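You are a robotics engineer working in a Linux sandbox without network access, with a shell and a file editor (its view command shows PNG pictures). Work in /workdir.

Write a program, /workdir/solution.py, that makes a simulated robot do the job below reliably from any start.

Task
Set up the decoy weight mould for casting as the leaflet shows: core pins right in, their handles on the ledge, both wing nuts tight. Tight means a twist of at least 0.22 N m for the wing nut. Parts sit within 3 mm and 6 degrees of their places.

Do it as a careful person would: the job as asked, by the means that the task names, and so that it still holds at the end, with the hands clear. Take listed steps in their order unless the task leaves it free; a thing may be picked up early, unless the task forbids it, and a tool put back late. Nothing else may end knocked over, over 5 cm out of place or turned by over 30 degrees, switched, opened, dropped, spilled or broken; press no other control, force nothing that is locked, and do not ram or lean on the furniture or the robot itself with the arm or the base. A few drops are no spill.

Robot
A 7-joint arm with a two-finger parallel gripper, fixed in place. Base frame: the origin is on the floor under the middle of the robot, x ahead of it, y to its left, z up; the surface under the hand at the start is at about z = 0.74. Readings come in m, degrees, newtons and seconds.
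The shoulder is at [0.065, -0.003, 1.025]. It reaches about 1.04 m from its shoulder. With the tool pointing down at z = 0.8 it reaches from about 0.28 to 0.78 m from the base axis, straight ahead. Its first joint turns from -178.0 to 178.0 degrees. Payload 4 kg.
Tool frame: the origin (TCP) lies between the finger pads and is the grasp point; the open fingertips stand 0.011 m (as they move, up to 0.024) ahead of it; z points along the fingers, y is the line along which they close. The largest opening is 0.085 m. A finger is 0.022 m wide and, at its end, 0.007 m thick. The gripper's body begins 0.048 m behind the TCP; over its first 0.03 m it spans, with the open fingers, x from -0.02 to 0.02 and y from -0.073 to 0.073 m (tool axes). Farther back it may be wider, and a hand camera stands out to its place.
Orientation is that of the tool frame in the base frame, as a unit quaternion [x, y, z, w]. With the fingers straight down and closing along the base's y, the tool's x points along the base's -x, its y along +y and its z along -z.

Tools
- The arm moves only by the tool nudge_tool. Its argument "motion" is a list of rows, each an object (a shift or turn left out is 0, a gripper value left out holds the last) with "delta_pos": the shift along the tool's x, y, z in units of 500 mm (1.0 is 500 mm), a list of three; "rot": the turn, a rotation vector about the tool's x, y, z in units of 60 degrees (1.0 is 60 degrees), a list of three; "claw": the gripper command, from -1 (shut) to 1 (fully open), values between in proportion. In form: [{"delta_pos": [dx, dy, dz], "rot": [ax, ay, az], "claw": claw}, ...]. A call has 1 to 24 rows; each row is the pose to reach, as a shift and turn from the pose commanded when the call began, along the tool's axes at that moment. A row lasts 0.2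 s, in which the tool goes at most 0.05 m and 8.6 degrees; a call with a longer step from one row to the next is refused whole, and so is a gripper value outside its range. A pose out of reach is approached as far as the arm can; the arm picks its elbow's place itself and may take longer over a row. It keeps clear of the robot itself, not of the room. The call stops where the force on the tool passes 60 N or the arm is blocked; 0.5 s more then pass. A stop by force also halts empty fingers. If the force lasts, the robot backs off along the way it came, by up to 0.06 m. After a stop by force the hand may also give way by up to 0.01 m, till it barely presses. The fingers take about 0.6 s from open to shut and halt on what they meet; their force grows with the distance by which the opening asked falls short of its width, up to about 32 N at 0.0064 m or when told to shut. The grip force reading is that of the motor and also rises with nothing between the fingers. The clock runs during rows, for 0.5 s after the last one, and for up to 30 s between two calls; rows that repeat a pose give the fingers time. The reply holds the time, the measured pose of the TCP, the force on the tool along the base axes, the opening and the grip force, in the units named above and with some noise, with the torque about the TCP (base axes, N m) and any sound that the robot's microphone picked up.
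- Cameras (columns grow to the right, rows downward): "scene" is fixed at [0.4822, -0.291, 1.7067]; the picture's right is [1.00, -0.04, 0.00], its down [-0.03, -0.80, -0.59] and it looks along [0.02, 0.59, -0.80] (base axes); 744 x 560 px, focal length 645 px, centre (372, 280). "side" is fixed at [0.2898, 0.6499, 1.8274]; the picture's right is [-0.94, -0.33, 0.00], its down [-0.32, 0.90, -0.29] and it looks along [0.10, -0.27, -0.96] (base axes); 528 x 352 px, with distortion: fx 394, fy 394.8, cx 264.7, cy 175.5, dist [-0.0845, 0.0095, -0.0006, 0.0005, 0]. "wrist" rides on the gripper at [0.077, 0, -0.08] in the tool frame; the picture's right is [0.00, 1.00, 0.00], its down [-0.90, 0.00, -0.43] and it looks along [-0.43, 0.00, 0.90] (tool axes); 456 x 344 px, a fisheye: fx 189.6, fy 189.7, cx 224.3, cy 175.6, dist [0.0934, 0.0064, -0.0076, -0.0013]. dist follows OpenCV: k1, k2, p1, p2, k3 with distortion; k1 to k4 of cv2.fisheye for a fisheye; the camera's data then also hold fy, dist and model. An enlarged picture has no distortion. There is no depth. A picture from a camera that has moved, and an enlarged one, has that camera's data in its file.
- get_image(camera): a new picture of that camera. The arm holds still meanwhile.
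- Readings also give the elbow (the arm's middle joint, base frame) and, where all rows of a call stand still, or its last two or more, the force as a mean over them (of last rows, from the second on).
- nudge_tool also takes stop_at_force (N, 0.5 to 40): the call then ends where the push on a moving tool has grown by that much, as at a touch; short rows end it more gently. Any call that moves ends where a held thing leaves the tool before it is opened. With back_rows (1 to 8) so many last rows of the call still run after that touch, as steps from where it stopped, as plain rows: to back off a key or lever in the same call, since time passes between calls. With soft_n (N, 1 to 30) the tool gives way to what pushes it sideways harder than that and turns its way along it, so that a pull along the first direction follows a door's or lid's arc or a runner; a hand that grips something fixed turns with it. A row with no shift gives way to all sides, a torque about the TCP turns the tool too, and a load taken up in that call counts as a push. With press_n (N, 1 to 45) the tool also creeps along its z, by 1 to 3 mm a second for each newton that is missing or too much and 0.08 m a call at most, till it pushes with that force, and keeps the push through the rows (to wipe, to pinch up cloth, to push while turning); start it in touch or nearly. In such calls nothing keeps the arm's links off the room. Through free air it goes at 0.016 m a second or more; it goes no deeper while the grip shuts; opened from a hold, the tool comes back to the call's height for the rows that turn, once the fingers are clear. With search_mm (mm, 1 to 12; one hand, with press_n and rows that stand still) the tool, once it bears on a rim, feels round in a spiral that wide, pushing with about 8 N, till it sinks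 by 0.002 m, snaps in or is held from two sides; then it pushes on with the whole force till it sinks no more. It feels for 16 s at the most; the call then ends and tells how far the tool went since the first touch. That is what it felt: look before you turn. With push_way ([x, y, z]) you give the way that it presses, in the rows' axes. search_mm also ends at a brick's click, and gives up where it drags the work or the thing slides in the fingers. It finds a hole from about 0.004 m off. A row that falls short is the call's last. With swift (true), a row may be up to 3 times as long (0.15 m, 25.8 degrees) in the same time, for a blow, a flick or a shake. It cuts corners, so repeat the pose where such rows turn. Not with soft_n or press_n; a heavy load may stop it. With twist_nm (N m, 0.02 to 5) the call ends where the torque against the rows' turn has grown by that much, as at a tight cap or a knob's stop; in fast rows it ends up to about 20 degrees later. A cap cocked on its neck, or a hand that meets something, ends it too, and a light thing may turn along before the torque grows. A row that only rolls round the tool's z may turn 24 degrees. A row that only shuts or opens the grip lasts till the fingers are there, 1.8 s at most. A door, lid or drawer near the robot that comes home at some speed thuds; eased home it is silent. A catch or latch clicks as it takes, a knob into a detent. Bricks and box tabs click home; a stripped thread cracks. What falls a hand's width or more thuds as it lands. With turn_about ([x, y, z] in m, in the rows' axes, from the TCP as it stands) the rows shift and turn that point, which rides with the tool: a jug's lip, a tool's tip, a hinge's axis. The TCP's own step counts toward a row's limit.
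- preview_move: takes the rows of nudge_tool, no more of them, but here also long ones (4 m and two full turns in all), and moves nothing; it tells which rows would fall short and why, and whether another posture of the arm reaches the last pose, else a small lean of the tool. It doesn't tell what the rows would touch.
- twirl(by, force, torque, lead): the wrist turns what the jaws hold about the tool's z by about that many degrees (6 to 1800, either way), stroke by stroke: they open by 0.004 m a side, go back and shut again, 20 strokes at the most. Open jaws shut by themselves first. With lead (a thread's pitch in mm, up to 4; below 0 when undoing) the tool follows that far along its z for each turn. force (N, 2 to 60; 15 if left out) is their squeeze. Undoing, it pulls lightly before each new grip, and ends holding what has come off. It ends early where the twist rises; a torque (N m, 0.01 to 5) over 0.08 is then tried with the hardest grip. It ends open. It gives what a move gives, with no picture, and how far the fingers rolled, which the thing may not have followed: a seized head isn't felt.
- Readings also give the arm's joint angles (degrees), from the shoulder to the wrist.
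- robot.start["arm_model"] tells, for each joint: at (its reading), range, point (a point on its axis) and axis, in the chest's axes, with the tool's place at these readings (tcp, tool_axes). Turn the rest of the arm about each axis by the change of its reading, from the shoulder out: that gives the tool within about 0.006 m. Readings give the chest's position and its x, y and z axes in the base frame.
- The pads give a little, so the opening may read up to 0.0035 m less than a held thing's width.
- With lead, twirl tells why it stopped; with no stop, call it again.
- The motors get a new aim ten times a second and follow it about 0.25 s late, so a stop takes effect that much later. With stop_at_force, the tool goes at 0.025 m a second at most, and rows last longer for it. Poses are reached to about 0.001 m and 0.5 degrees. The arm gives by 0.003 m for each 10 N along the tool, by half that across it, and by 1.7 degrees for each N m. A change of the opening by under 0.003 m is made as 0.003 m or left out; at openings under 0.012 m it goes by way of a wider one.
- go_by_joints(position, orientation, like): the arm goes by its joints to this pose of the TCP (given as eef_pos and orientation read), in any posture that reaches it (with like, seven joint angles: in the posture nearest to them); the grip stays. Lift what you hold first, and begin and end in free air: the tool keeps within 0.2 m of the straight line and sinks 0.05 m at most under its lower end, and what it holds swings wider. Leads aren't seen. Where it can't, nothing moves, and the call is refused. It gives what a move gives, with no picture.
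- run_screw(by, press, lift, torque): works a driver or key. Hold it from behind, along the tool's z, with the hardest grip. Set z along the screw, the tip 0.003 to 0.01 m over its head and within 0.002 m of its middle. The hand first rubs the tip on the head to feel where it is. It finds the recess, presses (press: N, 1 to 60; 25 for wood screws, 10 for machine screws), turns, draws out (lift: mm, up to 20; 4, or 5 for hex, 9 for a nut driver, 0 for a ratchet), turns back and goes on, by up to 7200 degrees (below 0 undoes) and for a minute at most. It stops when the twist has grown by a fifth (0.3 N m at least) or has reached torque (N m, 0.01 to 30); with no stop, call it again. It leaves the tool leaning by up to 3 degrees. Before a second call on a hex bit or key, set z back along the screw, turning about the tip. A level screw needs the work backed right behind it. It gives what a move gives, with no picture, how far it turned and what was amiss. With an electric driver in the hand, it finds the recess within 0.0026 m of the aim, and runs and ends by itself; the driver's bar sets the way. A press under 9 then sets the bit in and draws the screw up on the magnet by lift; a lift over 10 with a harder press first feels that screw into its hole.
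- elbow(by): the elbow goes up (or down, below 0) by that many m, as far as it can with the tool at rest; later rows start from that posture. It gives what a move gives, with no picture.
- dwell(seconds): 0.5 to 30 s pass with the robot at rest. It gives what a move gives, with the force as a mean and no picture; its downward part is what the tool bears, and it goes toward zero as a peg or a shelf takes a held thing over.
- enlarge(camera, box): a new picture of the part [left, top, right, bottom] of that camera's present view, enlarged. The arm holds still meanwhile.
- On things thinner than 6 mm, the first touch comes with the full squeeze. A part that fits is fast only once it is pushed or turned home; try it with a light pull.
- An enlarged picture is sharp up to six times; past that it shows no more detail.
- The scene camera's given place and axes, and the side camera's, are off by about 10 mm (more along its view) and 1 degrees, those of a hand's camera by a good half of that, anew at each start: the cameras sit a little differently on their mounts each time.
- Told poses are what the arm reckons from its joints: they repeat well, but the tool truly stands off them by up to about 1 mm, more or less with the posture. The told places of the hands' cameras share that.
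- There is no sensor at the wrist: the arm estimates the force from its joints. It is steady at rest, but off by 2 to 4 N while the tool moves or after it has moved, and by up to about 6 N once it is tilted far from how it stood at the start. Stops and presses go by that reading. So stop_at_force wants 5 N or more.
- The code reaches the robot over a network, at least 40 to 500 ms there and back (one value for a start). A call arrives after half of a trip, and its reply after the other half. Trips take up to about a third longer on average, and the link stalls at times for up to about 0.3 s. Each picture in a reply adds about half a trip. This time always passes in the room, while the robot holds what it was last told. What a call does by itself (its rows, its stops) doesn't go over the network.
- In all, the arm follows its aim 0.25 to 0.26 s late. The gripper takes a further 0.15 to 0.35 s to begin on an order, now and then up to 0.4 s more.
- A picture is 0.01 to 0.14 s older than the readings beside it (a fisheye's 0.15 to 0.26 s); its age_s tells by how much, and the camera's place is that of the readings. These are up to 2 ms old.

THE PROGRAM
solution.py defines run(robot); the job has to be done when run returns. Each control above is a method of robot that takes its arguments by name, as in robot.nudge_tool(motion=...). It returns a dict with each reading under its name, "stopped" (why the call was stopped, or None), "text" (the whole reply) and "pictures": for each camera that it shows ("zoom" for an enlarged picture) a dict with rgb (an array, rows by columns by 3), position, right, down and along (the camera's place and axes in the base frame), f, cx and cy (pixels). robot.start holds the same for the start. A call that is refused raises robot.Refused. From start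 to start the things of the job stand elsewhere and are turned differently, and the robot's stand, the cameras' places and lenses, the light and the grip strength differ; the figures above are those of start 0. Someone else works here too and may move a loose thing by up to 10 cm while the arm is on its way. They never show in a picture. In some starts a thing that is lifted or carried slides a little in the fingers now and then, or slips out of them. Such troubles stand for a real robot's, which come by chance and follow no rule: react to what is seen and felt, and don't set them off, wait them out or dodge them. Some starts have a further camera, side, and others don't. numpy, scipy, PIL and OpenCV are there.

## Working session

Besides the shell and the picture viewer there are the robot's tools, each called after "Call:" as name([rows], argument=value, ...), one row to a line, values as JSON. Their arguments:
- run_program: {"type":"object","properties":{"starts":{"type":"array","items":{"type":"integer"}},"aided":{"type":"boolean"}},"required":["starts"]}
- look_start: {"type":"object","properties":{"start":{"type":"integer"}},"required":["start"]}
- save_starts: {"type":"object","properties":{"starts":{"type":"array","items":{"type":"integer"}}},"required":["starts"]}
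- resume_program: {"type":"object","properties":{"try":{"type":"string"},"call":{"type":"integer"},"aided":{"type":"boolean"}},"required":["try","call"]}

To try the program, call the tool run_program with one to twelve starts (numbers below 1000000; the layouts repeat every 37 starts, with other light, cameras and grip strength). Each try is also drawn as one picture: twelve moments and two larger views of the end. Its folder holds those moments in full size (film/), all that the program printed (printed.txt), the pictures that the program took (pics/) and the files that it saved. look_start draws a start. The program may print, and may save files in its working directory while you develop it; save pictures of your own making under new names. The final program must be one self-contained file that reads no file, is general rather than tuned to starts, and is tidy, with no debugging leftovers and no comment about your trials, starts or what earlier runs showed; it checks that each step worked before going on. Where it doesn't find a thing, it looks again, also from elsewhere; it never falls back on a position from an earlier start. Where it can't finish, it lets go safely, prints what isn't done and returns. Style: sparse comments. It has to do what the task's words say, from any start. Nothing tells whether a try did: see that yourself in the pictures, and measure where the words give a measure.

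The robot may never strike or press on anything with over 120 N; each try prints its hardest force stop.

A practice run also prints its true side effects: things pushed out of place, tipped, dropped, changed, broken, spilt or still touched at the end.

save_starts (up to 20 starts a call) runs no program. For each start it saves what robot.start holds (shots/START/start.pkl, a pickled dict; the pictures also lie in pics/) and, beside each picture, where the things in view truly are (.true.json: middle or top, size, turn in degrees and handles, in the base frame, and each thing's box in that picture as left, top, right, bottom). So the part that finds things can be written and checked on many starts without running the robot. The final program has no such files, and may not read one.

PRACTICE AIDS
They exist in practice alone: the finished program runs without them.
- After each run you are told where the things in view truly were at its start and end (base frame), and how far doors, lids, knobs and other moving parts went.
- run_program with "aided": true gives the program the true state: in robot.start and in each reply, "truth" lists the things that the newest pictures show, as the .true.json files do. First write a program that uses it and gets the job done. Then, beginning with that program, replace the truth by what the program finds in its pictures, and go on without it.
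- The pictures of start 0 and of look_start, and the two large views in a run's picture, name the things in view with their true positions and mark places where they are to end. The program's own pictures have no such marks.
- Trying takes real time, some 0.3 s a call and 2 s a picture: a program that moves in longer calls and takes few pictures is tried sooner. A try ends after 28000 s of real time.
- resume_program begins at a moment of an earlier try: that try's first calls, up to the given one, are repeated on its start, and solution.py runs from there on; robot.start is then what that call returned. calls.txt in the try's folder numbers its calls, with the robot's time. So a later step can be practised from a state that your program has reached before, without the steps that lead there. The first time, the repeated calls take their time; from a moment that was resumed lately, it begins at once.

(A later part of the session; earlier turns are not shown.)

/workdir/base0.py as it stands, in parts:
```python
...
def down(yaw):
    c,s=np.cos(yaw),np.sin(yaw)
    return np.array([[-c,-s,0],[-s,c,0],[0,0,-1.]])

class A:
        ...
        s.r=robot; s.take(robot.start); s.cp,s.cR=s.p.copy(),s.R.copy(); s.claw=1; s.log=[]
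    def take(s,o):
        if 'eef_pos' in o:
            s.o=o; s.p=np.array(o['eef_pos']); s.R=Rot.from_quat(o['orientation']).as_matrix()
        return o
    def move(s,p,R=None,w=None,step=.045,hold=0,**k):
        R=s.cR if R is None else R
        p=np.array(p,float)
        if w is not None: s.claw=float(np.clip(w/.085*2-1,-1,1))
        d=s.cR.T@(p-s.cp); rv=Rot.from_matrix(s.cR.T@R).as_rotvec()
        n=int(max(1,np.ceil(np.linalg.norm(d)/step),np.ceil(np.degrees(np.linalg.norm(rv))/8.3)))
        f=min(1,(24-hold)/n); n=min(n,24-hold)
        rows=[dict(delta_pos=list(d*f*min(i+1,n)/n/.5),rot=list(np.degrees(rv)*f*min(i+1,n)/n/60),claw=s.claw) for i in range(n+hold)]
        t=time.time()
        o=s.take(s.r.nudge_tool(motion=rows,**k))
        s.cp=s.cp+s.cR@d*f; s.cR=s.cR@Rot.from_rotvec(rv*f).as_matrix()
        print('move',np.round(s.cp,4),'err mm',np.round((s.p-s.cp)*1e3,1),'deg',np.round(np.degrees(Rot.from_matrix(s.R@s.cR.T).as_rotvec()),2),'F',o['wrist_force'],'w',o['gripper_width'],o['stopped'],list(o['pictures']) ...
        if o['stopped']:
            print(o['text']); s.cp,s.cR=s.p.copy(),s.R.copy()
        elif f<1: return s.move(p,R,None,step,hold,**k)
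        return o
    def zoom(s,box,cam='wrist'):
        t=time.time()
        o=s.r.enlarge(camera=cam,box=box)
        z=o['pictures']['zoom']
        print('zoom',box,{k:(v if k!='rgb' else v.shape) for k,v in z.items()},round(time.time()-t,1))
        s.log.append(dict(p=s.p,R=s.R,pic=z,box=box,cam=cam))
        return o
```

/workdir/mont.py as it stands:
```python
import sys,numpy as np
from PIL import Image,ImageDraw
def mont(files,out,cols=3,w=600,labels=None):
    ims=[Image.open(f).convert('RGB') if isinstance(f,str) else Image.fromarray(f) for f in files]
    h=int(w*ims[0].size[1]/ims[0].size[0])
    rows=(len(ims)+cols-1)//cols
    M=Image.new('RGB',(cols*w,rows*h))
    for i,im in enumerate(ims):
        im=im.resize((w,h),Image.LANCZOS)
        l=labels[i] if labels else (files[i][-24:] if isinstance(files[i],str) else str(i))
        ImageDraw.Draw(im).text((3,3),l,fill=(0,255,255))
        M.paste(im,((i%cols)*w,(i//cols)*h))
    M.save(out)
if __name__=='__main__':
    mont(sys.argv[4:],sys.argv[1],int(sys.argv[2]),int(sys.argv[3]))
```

Call:
run_program(starts=[0])

```text
start 0: the program ran to its end; ended at 27 s after 14 calls; force stops 0; side effects: none; picture: runs/003_start0/film.png
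truly, at the start (base frame, m): guide pin middle [0.296, 0.581, 0.76], turned -44.0 degrees; guide pin middle [0.368, 0.511, 0.76], turned -44.0 degrees; core pin middle [0.169, 0.59, 0.748], turned 38.0 degrees; pouring cup middle [0.463, 0.556, 0.755], turned 3.0 degrees; core pin middle [0.227, 0.51, 0.748], turned 173.0 degrees; pouring cup middle [0.526, 0.652, 0.755], turned -75.0 degrees; core pin middle [0.271, 0.417, 0.748], turned 137.0 degrees; pouring cup middle [0.605, 0.422, 0.755], turned -33.0 degrees; core pin middle [0.312, 0.344, 0.748], turned -45.0 degrees; pouring cup middle [0.363, 0.696, 0.755], turned -158.0 degrees; mould top middle [0.839, 0.153, 0.751], turned 109.0 degrees; brass collar middle [0.66, 0.397, 0.744], turned -163.0 degrees; brass collar middle [0.557, 0.098, 0.744], turned -126.0 degrees; wing nut middle [0.583, 0.164, 0.75], turned -171.0 degrees; wing nut middle [0.645, 0.013, 0.75], turned 89.0 degrees; pin block middle [0.347, 0.562, 0.746], turned -44.0 degrees
truly, at the end (base frame, m): guide pin middle [0.296, 0.581, 0.76], turned -44.0 degrees; guide pin middle [0.368, 0.511, 0.76], turned -44.0 degrees; core pin middle [0.169, 0.59, 0.748], turned 38.0 degrees; pouring cup middle [0.463, 0.556, 0.755], turned 3.0 degrees; core pin middle [0.227, 0.51, 0.748], turned 173.0 degrees; pouring cup middle [0.526, 0.652, 0.755], turned -75.0 degrees; core pin middle [0.271, 0.417, 0.748], turned 137.0 degrees; pouring cup middle [0.605, 0.422, 0.755], turned -33.0 degrees; core pin middle [0.312, 0.344, 0.748], turned -45.0 degrees; pouring cup middle [0.363, 0.696, 0.755], turned -158.0 degrees; mould top middle [0.839, 0.153, 0.751], turned 109.0 degrees; brass collar middle [0.66, 0.397, 0.744], turned -163.0 degrees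; brass collar middle [0.557, 0.098, 0.744], turned -126.0 degrees; wing nut middle [0.583, 0.164, 0.75], turned -171.0 degrees; wing nut middle [0.645, 0.013, 0.75], turned 89.0 degrees; decoy weight mould leaflet middle [0.768, 0.507, 0.873], turned -49.0 degrees
 t 6.3 1.0 [16.0, 51.5, -38.9, 72.6, 32.2, 66.8, 169.2]
zoom [0, 0, 456, 344] {'position': array([0.4773, 0.2739, 0.9389]), 'right': array([-0.7186,  0.6954,  0.0024]), 'down': array([0.6289, 0.6484, 0.4289]), 'along': array([ 0.2967,  0.3096, -0.9034]), 'f': 106.3, 'cx': 227.8, 'cy': 227.8, 'age_s': 0.228, 'rgb': (456, 456, 3)} 1.0
zoom [114, 86, 342, 258] {'position': array([0.4772, 0.2738, 0.9389]), 'right': array([-0.7186,  0.6954,  0.0024]), 'down': array([0.6289, 0.6485, 0.4289]), 'along': array([ 0.2966,  0.3096, -0.9034]), 'f': 325.1, 'cx': 218.9, 'cy': 235.9, 'age_s': 0.243, 'rgb': (456, 456, 3)} 0.9
zoom [190, 170, 266, 227] {'position': array([0.4772, 0.2738, 0.9389]), 'right': array([-0.7186,  0.6954,  0.0023]), 'down': array([0.6289, 0.6484, 0.429 ]), 'along': array([ 0.2968,  0.3097, -0.9033]), 'f': 1106.6, 'cx': 205.4, 'cy': 89.8, 'age_s': 0.224, 'rgb': (456, 456, 3)} 0.9
zoom [100, 100, 176, 157] {'position': array([0.4772, 0.2738, 0.9389]), 'right': array([-0.7186,  0.6954,  0.0023]), 'down': array([0.6289, 0.6484, 0.4289]), 'along': array([ 0.2967,  0.3096, -0.9034]), 'f': 900.8, 'cx': 689.5, 'cy': 482.2, 'age_s': 0.225, 'rgb': (456, 456, 3)} 0.9
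move [0.53 0.33 0.86] err mm [ 0.   0.2 -0.2] deg [ 0.11  0.04 -0.1 ] F [0.4, -1.3, -0.2] w 0.0203 None [] t 11.7 1.4 [16.1, 51.5, -38.9, 72.5, 32.2, 66.8, 169.2]
zoom [114, 130, 342, 302] {'position': array([0.4772, 0.2739, 0.9389]), 'right': array([-0.7186,  0.6954,  0.0023]), 'down': array([0.6289, 0.6484, 0.4289]), 'along': array([ 0.2967,  0.3097, -0.9034]), 'f': 304.0, 'cx': 218.8, 'cy': 141.5, 'age_s': 0.226, 'rgb': (456, 456, 3)} 1.0
t: 24.8
eef_pos: [0.5296, 0.3298, 0.8796]
orientation: [0.927, -0.375, 0.0, 0.001]
wrist_force: [0.3, -0.9, -0.4]
ft_torque: [-0.1, 0.15, 0.22]
gripper_width: 0.0203
grip_force: 0.0
joint angles: [57.2, 49.4, 45.1, 73.3, -34.6, 71.1, -55.3]
elbow: [0.2411, 0.2671, 1.295]
chest position: [0.0, 0.0, 1.0249]
chest axes: [[1.0, 0.0, 0.0], [0.0, 1.0, 0.0], [0.0, 0.0, 1.0]]
t: 26.3
eef_pos: [0.5296, 0.3297, 0.8796]
orientation: [0.927, -0.375, 0.0, 0.001]
wrist_force: [0.3, -1.0, -0.6]
mean force: [0.32, -0.8, -0.57]
ft_torque: [-0.07, 0.18, 0.19]
gripper_width: 0.0203
grip_force: 0.0
joint angles: [57.2, 49.4, 45.1, 73.3, -34.6, 71.1, -55.3]
elbow: [0.2411, 0.2671, 1.295]
chest position: [0.0, 0.0, 1.0249]
chest axes: [[1.0, 0.0, 0.0], [0.0, 1.0, 0.0], [0.0, 0.0, 1.0]]
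{'stopped': None, 'text': 'every row is in reach', 'every row is in reach': '', 'pictures': {}}
```

```bash
cd /workdir; d=$(ls -d runs/* | tail -1); cat $d/printed.txt; ls $d $d/pics
```

```text
move [0.5  0.3  0.95] err mm [0.8 0.1 0. ] deg [0.12 0.3  0.05] F [0.2, -0.5, 0.2] w 0.0851 None [] t 2.4 1.4 [15.4, 39.3, -34.7, 75.0, 21.9, 72.4, 175.5]
t: 2.4
eef_pos: [0.5008, 0.3001, 0.95]
orientation: [-0.391, 0.92, 0.002, -0.002]
wrist_force: [0.2, -0.5, 0.2]
ft_torque: [-0.1, 0.21, 0.1]
gripper_width: 0.0851
grip_force: 0.0
joint angles: [15.4, 39.3, -34.7, 75.0, 21.9, 72.4, 175.5]
elbow: [0.3162, 0.0641, 1.353]
joints allow a turn about the tool's z of: [360.0, -20.0]
chest position: [0.0, 0.0, 1.0249]
chest axes: [[1.0, 0.0, 0.0], [0.0, 1.0, 0.0], [0.0, 0.0, 1.0]]
zoom [0, 0, 456, 344] {'position': array([0.4477, 0.2438, 1.0292]), 'right': array([-0.7183,  0.6958,  0.0026]), 'down': array([0.6291, 0.6479, 0.4294]), 'along': array([ 0.2971,  0.3101, -0.9031]), 'f': 106.3, 'cx': 227.8, 'cy': 227.8, 'age_s': 0.226, 'rgb': (456, 456, 3)} 1.3
0.56 times; it has an f, cx and cy of its own ['stopped', 'text', '0.56 times; it has an f, cx and cy of its own', 'pictures']
zoom [114, 86, 342, 258] {'position': array([0.4476, 0.2438, 1.0294]), 'right': array([-0.7182,  0.6959,  0.0024]), 'down': array([0.6291, 0.6478, 0.4296]), 'along': array([ 0.2974,  0.31  , -0.903 ]), 'f': 325.1, 'cx': 218.9, 'cy': 235.9, 'age_s': 0.221, 'rgb': (456, 456, 3)} 0.7
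taken ['stopped', 'text', 'taken', 'pictures']
move [0.53 0.33 0.86] err mm [-0.8 -0.1 -0.6] deg [-0.04  0.11 -0.1 ] F [-0.4, -1.8, 0.1] w 0.0851 None [] t 6.3 1.0 [16.0, 51.5, -38.9, 72.6, 32.2, 66.8, 169.2]
zoom [0, 0, 456, 344] {'position': array([0.4773, 0.2739, 0.9389]), 'right': array([-0.7186,  0.6954,  0.0024]), 'down': array([0.6289, 0.6484, 0.4289]), 'along': array([ 0.2967,  0.3096, -0.9034]), 'f': 106.3, 'cx': 227.8, 'cy': 227.8, 'age_s': 0.228, 'rgb': (456, 456, 3)} 1.0
zoom [114, 86, 342, 258] {'position': array([0.4772, 0.2738, 0.9389]), 'right': array([-0.7186,  0.6954,  0.0024]), 'down': array([0.6289, 0.6485, 0.4289]), 'along': array([ 0.2966,  0.3096, -0.9034]), 'f': 325.1, 'cx': 218.9, 'cy': 235.9, 'age_s': 0.243, 'rgb': (456, 456, 3)} 0.9
zoom [190, 170, 266, 227] {'position': array([0.4772, 0.2738, 0.9389]), 'right': array([-0.7186,  0.6954,  0.0023]), 'down': array([0.6289, 0.6484, 0.429 ]), 'along': array([ 0.2968,  0.3097, -0.9033]), 'f': 1106.6, 'cx': 205.4, 'cy': 89.8, 'age_s': 0.224, 'rgb': (456, 456, 3)} 0.9
zoom [100, 100, 176, 157] {'position': array([0.4772, 0.2738, 0.9389]), 'right': array([-0.7186,  0.6954,  0.0023]), 'down': array([0.6289, 0.6484, 0.4289]), 'along': array([ 0.2967,  0.3096, -0.9034]), 'f': 900.8, 'cx': 689.5, 'cy': 482.2, 'age_s': 0.225, 'rgb': (456, 456, 3)} 0.9
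move [0.53 0.33 0.86] err mm [ 0.   0.2 -0.2] deg [ 0.11  0.04 -0.1 ] F [0.4, -1.3, -0.2] w 0.0203 None [] t 11.7 1.4 [16.1, 51.5, -38.9, 72.5, 32.2, 66.8, 169.2]
zoom [114, 130, 342, 302] {'position': array([0.4772, 0.2739, 0.9389]), 'right': array([-0.7186,  0.6954,  0.0023]), 'down': array([0.6289, 0.6484, 0.4289]), 'along': array([ 0.2967,  0.3097, -0.9034]), 'f': 304.0, 'cx': 218.8, 'cy': 141.5, 'age_s': 0.226, 'rgb': (456, 456, 3)} 1.0
t: 24.8
eef_pos: [0.5296, 0.3298, 0.8796]
orientation: [0.927, -0.375, 0.0, 0.001]
wrist_force: [0.3, -0.9, -0.4]
ft_torque: [-0.1, 0.15, 0.22]
gripper_width: 0.0203
grip_force: 0.0
joint angles: [57.2, 49.4, 45.1, 73.3, -34.6, 71.1, -55.3]
elbow: [0.2411, 0.2671, 1.295]
chest position: [0.0, 0.0, 1.0249]
chest axes: [[1.0, 0.0, 0.0], [0.0, 1.0, 0.0], [0.0, 0.0, 1.0]]
t: 26.3
eef_pos: [0.5296, 0.3297, 0.8796]
orientation: [0.927, -0.375, 0.0, 0.001]
wrist_force: [0.3, -1.0, -0.6]
mean force: [0.32, -0.8, -0.57]
ft_torque: [-0.07, 0.18, 0.19]
gripper_width: 0.0203
grip_force: 0.0
joint angles: [57.2, 49.4, 45.1, 73.3, -34.6, 71.1, -55.3]
elbow: [0.2411, 0.2671, 1.295]
chest position: [0.0, 0.0, 1.0249]
chest axes: [[1.0, 0.0, 0.0], [0.0, 1.0, 0.0], [0.0, 0.0, 1.0]]
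{'stopped': None, 'text': 'every row is in reach', 'every row is in reach': '', 'pictures': {}}
runs/003_start0:
calls.txt
film
film.png
log.pkl
pics
printed.txt
solution.py

runs/003_start0/pics:
000_scene.json
000_scene.png
000_side.json
000_side.png
000_wrist.json
000_wrist.png
002_zoom.json
002_zoom.png
003_zoom.json
003_zoom.png
004_wrist.json
004_wrist.png
007_zoom.json
007_zoom.png
008_zoom.json
008_zoom.png
009_zoom.json
009_zoom.png
010_zoom.json
010_zoom.png
013_zoom.json
013_zoom.png
```

```bash
cd /workdir; d=runs/003_start0/pics; python3 mont.py m1.png 3 600 $d/002_zoom.png $d/003_zoom.png $d/008_zoom.png $d/009_zoom.png $d/010_zoom.png $d/013_zoom.png; cat $d/004_wrist.json $d/009_zoom.json
```

```text
{"position": [0.4476, 0.2438, 1.0293], "right": [-0.7182, 0.6959, 0.0025], "down": [0.6292, 0.6478, 0.4294], "along": [0.2973, 0.31, -0.9031], "f": 189.6, "cx": 224.3, "cy": 175.6, "fy": 189.7, "dist": [0.0934, 0.0064, -0.0076, -0.0013], "model": "fisheye", "age_s": 0.228}{"position": [0.4772, 0.2738, 0.9389], "right": [-0.7186, 0.6954, 0.0023], "down": [0.6289, 0.6484, 0.429], "along": [0.2968, 0.3097, -0.9033], "f": 1106.6, "cx": 205.4, "cy": 89.8, "age_s": 0.224}
```

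View /workdir/m1.png

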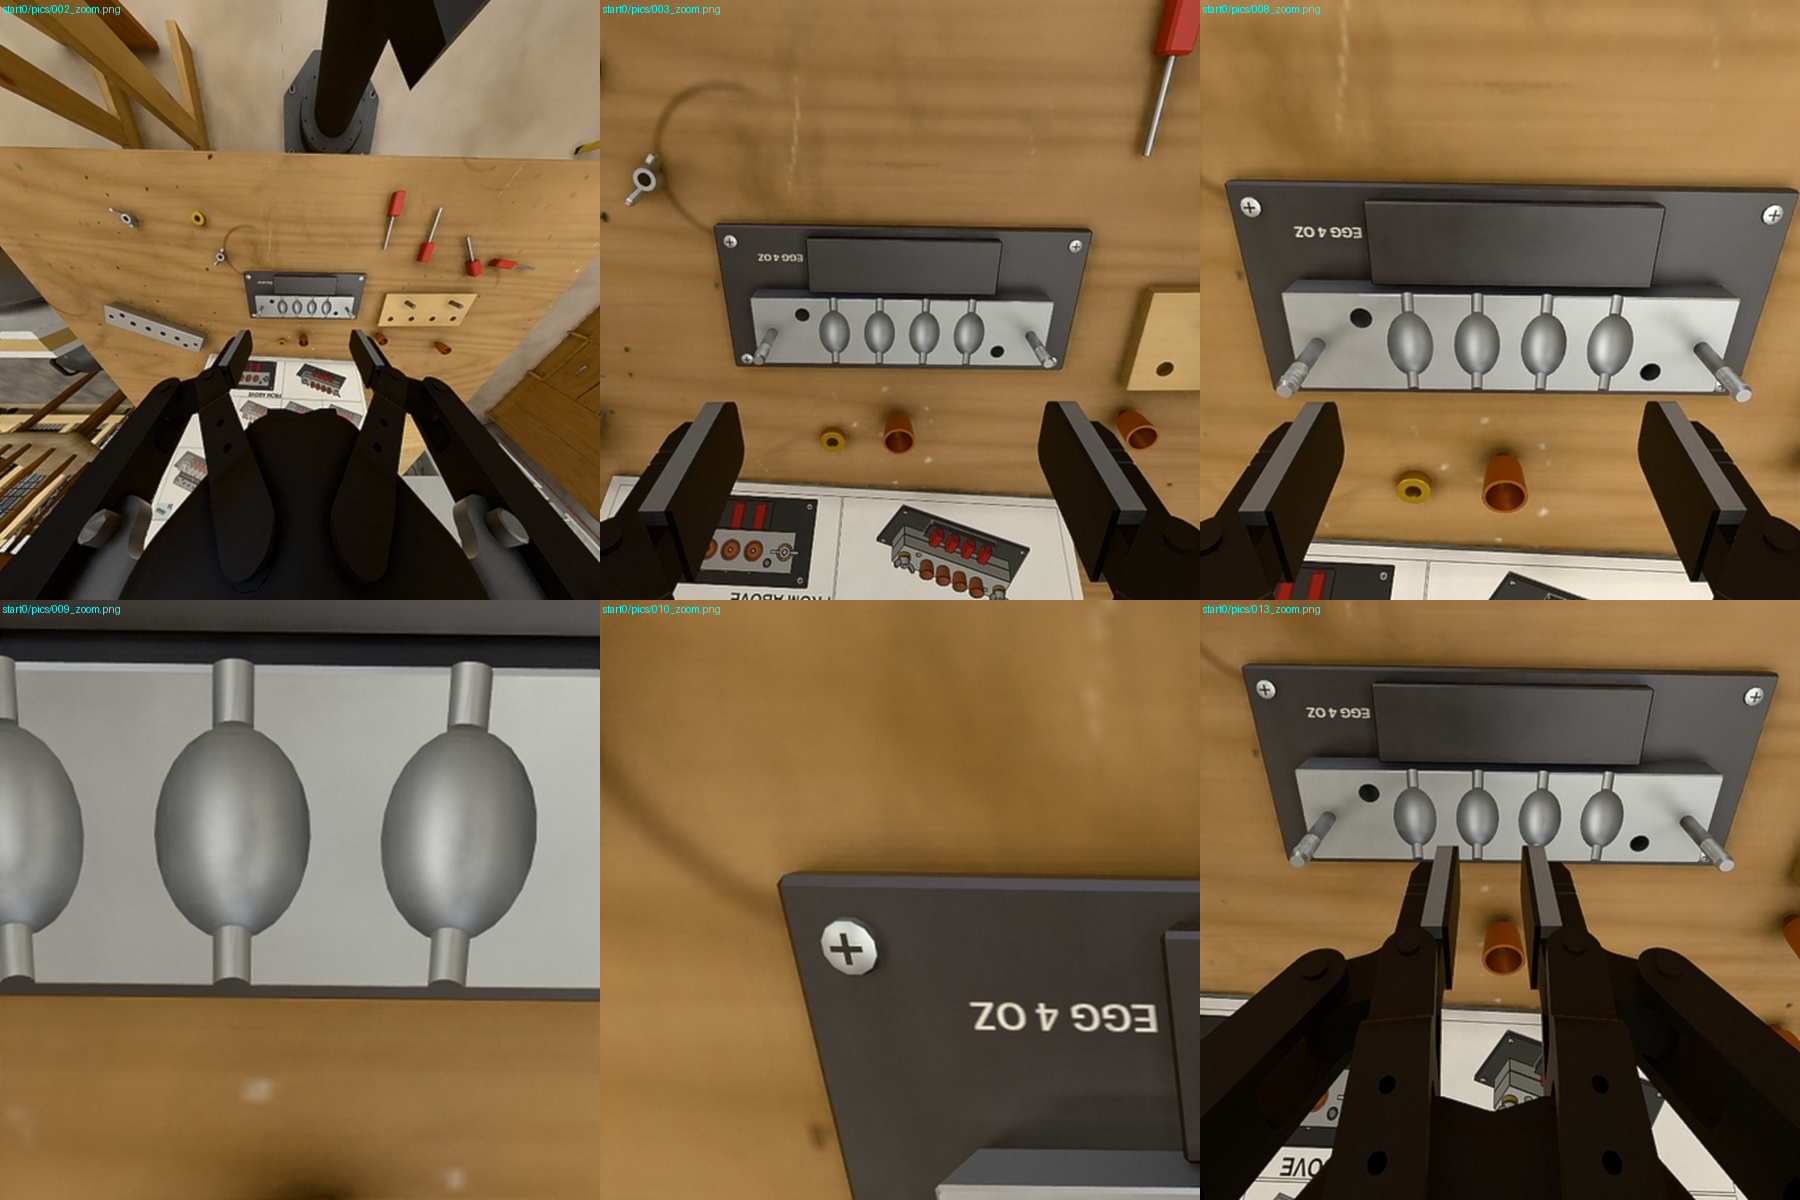

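```bash
cd /workdir
python3 - <<'E'
import json,glob,collections
for i in range(20):
    for c in ('wrist','side','scene'):
        t=json.load(open(f'shots/{i}/pics/000_{c}.true.json'))['things']
        for x in t:
            if x['name'] not in ('guide pin','core pin','pouring cup','mould top','brass collar','wing nut','pin block'): print(i,c,{k:v for k,v in x.items() if k!='box'})
E
python3 - <<'E'
import re
s=open('/workdir/base0.py').read()
s=s.replace("print('move'","s.say('move'").replace("print('zoom'","s.say('zoom'").replace("print(o['text']); s.cp","s.say(o['text']); s.cp")
s=s.replace("    def take(s,o):","    def say(s,*a):\n        print(*a,file=open('say.txt','a'))\n    def take(s,o):")
s=s.replace("s.log.append(dict(p=s.p,R=s.R,pic=z,box=box,cam=cam))","s.log.append(dict(p=s.p,R=s.R,pic=z,box=box,cam=cam,w=s.o['gripper_width'],q=s.o['joint angles'],truth=o.get('truth')))")
s+='''
    def turn_to(s,p,yaw,**k):
        y0=np.arctan2(-s.cR[1,0],-s.cR[0,0]); az0=np.arctan2(s.cp[1],s.cp[0]-.06); az=np.arctan2(p[1],p[0]-.06)
        wrap=lambda a:(a+np.pi)%(2*np.pi)-np.pi
        a0=az0+np.pi+wrap(y0-az0-np.pi); a1=az+np.pi+wrap(yaw-az-np.pi)
        p0=s.cp.copy(); n=int(np.ceil(abs(a1-a0)/2.5+1e-6))
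        for i in range(1,n+1):
            o=s.move(p0+(np.array(p)-p0)*i/n,down(a0+(a1-a0)*i/n),hold=3 if i==n else 0,**k)
        return o
    def look(s,P,half):
        P=np.array(P); q=s.R.T@(P-s.p)-np.array([.077,0,-.08])
        c=np.array([q[1],-.9027*q[0]-.4304*q[2],-.4304*q[0]+.9027*q[2]])
        th=np.arctan2(np.hypot(c[0],c[1]),c[2]); r=190*th*(1+.09*th*th)/np.hypot(c[0],c[1])
        u,v=226+r*c[0],174+r*c[1]; h=max(38,190*half/np.linalg.norm(c))
        return s.zoom([int(u-h),int(v-h),int(u+h),int(v+h)])
'''
open('/workdir/base0.py','w').write(s)
E
cat base0.py > solution.py; cat >> solution.py <<'E'
def run(robot):
    a=A(robot)
    c=np.array([.510,.323,.765]); y0=np.radians(46)
    u=np.array([np.sin(y0),-np.cos(y0),0]); v=np.array([np.cos(y0),np.sin(y0),0])
    for dy,z in ((180,.86),(90,.86),(135,.92),(225,.92),(270,.86),(180,.83)):
        a.turn_to([c[0],c[1],z],y0+np.radians(dy))
        a.look(c,.11)
        for k in(-1,1): a.look(c+k*.075*u+[0,0,.01],.04)
        a.look(c,.04)
    a.move([c[0],c[1],.9])
    for w in(.085,.05,.026,.016,.01,0):
        a.move(a.cp,w=w,hold=5); a.look(a.cp+[0,0,-.01],.03 if w<.04 else .05)
    a.move(a.cp,w=.085,hold=5)
    for P in([.368,.511,.76],[.312,.344,.748],[.463,.556,.755],[.557,.098,.744],[.583,.164,.75]):
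        az=np.arctan2(P[1],P[0]-.06)
        for dy in(120,240):
            R=down(az+np.radians(dy))
            a.turn_to(np.array([P[0],P[1],.83])-R[:,0]*.02,az+np.radians(dy))
            a.look(P,.03 if P[2]!=.748 else .06)
        a.move([a.cp[0],a.cp[1],.88])
    P=np.array([.839,.153,.762])
    for dy in(180,):
        a.turn_to([.74,.14,.86],np.radians(10+dy))
        a.look(P,.11)
        for k in(-1,0,1): a.look(P+k*.07*np.array([np.cos(1.9),np.sin(1.9),0]),.04)
    pickle.dump(a.log,open('log.pkl','wb'))
E
```

```text
(no output)
```

Call:
run_program(starts=[0], aided=true)

```text
start 0: the program crashed; ended at 127 s after 72 calls; force stops 0; side effects: none; picture: runs/004_start0/film.png
truly, at the start (base frame, m): guide pin middle [0.296, 0.581, 0.76], turned -44.0 degrees; guide pin middle [0.368, 0.511, 0.76], turned -44.0 degrees; core pin middle [0.169, 0.59, 0.748], turned 38.0 degrees; pouring cup middle [0.463, 0.556, 0.755], turned 3.0 degrees; core pin middle [0.227, 0.51, 0.748], turned 173.0 degrees; pouring cup middle [0.526, 0.652, 0.755], turned -75.0 degrees; core pin middle [0.271, 0.417, 0.748], turned 137.0 degrees; pouring cup middle [0.605, 0.422, 0.755], turned -33.0 degrees; core pin middle [0.312, 0.344, 0.748], turned -45.0 degrees; pouring cup middle [0.363, 0.696, 0.755], turned -158.0 degrees; mould top middle [0.839, 0.153, 0.751], turned 109.0 degrees; brass collar middle [0.66, 0.397, 0.744], turned -163.0 degrees; brass collar middle [0.557, 0.098, 0.744], turned -126.0 degrees; wing nut middle [0.583, 0.164, 0.75], turned -171.0 degrees; wing nut middle [0.645, 0.013, 0.75], turned 89.0 degrees; pin block middle [0.347, 0.562, 0.746], turned -44.0 degrees
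truly, at the end (base frame, m): guide pin middle [0.296, 0.581, 0.76], turned -44.0 degrees; guide pin middle [0.368, 0.511, 0.76], turned -44.0 degrees; core pin middle [0.169, 0.59, 0.748], turned 38.0 degrees; pouring cup middle [0.463, 0.556, 0.755], turned 3.0 degrees; core pin middle [0.227, 0.51, 0.748], turned 173.0 degrees; pouring cup middle [0.526, 0.652, 0.755], turned -75.0 degrees; core pin middle [0.271, 0.417, 0.748], turned 137.0 degrees; pouring cup middle [0.605, 0.422, 0.755], turned -33.0 degrees; core pin middle [0.312, 0.344, 0.748], turned -45.0 degrees; pouring cup middle [0.363, 0.696, 0.755], turned -158.0 degrees; mould top middle [0.839, 0.153, 0.751], turned 109.0 degrees; brass collar middle [0.66, 0.397, 0.744], turned -163.0 degrees; brass collar middle [0.557, 0.098, 0.744], turned -126.0 degrees; wing nut middle [0.583, 0.164, 0.75], turned -171.0 degrees; wing nut middle [0.645, 0.013, 0.75], turned 89.0 degrees; decoy weight mould leaflet middle [0.768, 0.507, 0.873], turned -49.0 degrees
Traceback (most recent call last):
  File "solution.py", line 79, in run
    a.look(P,.11)
    ~~~~~~^^^^^^^
  File "solution.py", line 55, in look
    return s.zoom([int(u-h),int(v-h),int(u+h),int(v+h)])
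           ~~~~~~^^^^^^^^^^^^^^^^^^^^^^^^^^^^^^^^^^^^^^^
  File "solution.py", line 36, in zoom
    o=s.r.enlarge(camera=cam,box=box)
Refused: -53 is not a number from 0 to 344
```

```bash
cd /workdir; d=$(ls -d runs/* | tail -1); grep ^move $d/say.txt | cut -c1-200 | head -20; python3 - <<E
import pickle,mont
L=pickle.load(open('$d/log.pkl','rb'))
print(len(L))
mont.mont([l['pic']['rgb'] for l in L[:24]],'m1.png',6,320)
mont.mont([l['pic']['rgb'] for l in L[24:]],'m2.png',5,400)
s=set()
for l in L:
    for t in l['truth'] or []:
        if t['name'] not in s: s.add(t['name']); print(t)
E
```

```text
move [0.51  0.323 0.86 ] err mm [0.1 0.1 0. ] deg [-0.17 -0.2   0.16] F [-1.0, -1.4, -0.7] w 0.0851 None [] t 4.8 2.4 [50.5, 44.4, 27.1, 79.5, -21.1, 61.0, 26.2]
move [0.51  0.323 0.86 ] err mm [ 0.3 -0.1 -0.1] deg [ 0.17 -0.19  0.21] F [-0.6, -0.8, -0.3] w 0.0851 None [] t 11.4 2.0 [60.8, 49.6, 48.5, 80.1, -38.2, 67.2, -51.5]
move [0.51  0.323 0.92 ] err mm [ 0.   0.1 -0.1] deg [ 0.12 -0.11 -0.08] F [-1.3, -0.7, -1.2] w 0.0851 None [] t 17.0 1.4 [56.6, 42.7, 40.1, 75.3, -27.5, 71.5, -14.6]
move [0.51  0.323 0.92 ] err mm [ 0.2  0.5 -0.1] deg [-0.08 -0.24 -0.03] F [-0.6, -1.4, -0.3] w 0.0851 None [] t 23.4 1.8 [45.8, 39.4, 18.7, 74.5, -12.5, 67.9, 64.5]
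move [0.51  0.323 0.86 ] err mm [-0.4  0.2  0.1] deg [-0.21  0.09 -0.05] F [-0.6, -1.0, -0.2] w 0.0851 None [] t 29.0 1.4 [39.7, 42.8, 7.2, 78.7, -5.5, 58.9, 104.3]
move [0.51  0.323 0.83 ] err mm [ 0.2  0.5 -0.5] deg [ 0.   -0.    0.05] F [0.8, -0.9, 1.1] w 0.0851 None [] t 35.7 2.0 [51.7, 47.3, 29.4, 81.2, -25.1, 58.0, 29.2]
move [0.51  0.323 0.9  ] err mm [-0.5  0.4  0.3] deg [-0.11 -0.04  0.05] F [0.1, -1.1, -1.0] w 0.0851 None [] t 40.0 0.9 [52.2, 42.1, 30.6, 76.7, -21.7, 66.9, 26.4]
move [0.51  0.323 0.9  ] err mm [-0.2  0.4 -0.2] deg [ 0.   -0.    0.05] F [0.2, -0.9, -0.3] w 0.0851 None [] t 42.2 0.9 [52.1, 42.2, 30.5, 76.6, -21.7, 66.9, 26.4]
move [0.51  0.323 0.9  ] err mm [-0.2  0.4 -0.2] deg [ 0.   -0.    0.05] F [0.1, -0.7, -0.3] w 0.0504 None [] t 45.4 1.3 [52.1, 42.2, 30.5, 76.6, -21.7, 66.9, 26.4]
move [0.51  0.323 0.9  ] err mm [-0.2  0.4 -0.2] deg [ 0.   -0.    0.05] F [0.0, -0.8, -0.4] w 0.0264 None [] t 48.6 1.4 [52.1, 42.2, 30.5, 76.6, -21.7, 66.9, 26.4]
move [0.51  0.323 0.9  ] err mm [-0.2  0.4 -0.2] deg [ 0.   -0.    0.05] F [0.1, -0.6, -0.3] w 0.0163 None [] t 51.9 1.3 [52.1, 42.2, 30.5, 76.6, -21.7, 66.9, 26.4]
move [0.51  0.323 0.9  ] err mm [-0.2  0.4 -0.2] deg [ 0.   -0.    0.05] F [0.0, -0.8, -0.1] w 0.0104 None [] t 55.2 1.4 [52.1, 42.2, 30.5, 76.6, -21.7, 66.9, 26.4]
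move [0.51  0.323 0.9  ] err mm [-0.2  0.4 -0.2] deg [ 0.   -0.    0.05] F [0.0, -0.8, -0.4] w 0.0 None [] t 58.3 1.3 [52.1, 42.2, 30.5, 76.6, -21.7, 66.9, 26.4]
move [0.51  0.323 0.9  ] err mm [-0.2  0.4 -0.2] deg [ 0.   -0.    0.05] F [0.0, -0.7, -0.3] w 0.0851 None [] t 61.9 1.6 [52.1, 42.2, 30.5, 76.6, -21.7, 66.9, 26.4]
move [0.348  0.5114 0.83  ] err mm [-0.6 -0.1 -0.7] deg [-0.23  0.23 -0.07] F [0.3, -1.5, -0.3] w 0.0851 None [] t 64.8 1.7 [80.3, 53.7, 40.8, 72.8, -35.2, 66.1, -38.3]
move [0.3777 0.4935 0.83  ] err mm [-0.1  0.1 -0.4] deg [ 0.1  -0.06  0.06] F [-0.1, -0.8, -0.1] w 0.0851 None [] t 70.1 2.3 [63.0, 49.0, 11.5, 72.5, -9.9, 59.4, 68.7]
move [0.3777 0.4935 0.88  ] err mm [0.2 0.2 0.2] deg [ 0.1  -0.06  0.06] F [-0.4, -1.2, -1.7] w 0.0851 None [] t 72.3 0.8 [62.8, 45.6, 11.3, 69.2, -8.8, 65.9, 67.8]
move [0.2921 0.3462 0.83  ] err mm [ 0.1 -0.4  0.2] deg [0.01 0.11 0.27] F [0.5, -0.8, -0.4] w 0.0851 None [] t 77.2 2.3 [85.5, 36.8, 43.6, 110.8, -34.9, 46.5, -28.5]
move [0.3201 0.3257 0.83  ] err mm [-0.1  0.3 -0.1] deg [-0.    0.    0.15] F [0.0, -0.9, -0.4] w 0.0851 None [] t 82.5 2.5 [59.3, 31.5, 11.3, 109.9, -9.3, 39.6, 71.5]
move [0.3201 0.3257 0.88  ] err mm [ 0.  -0.5  0.5] deg [-0.    0.    0.05] F [0.8, -1.0, -0.9] w 0.0851 None [] t 84.6 0.8 [59.8, 26.1, 12.0, 106.9, -7.1, 47.7, 69.6]Traceback (most recent call last):
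  File "<stdin>", line 2, in <module>
FileNotFoundError: [Errno 2] No such file or directory: 'runs/004_start0/log.pkl'
```

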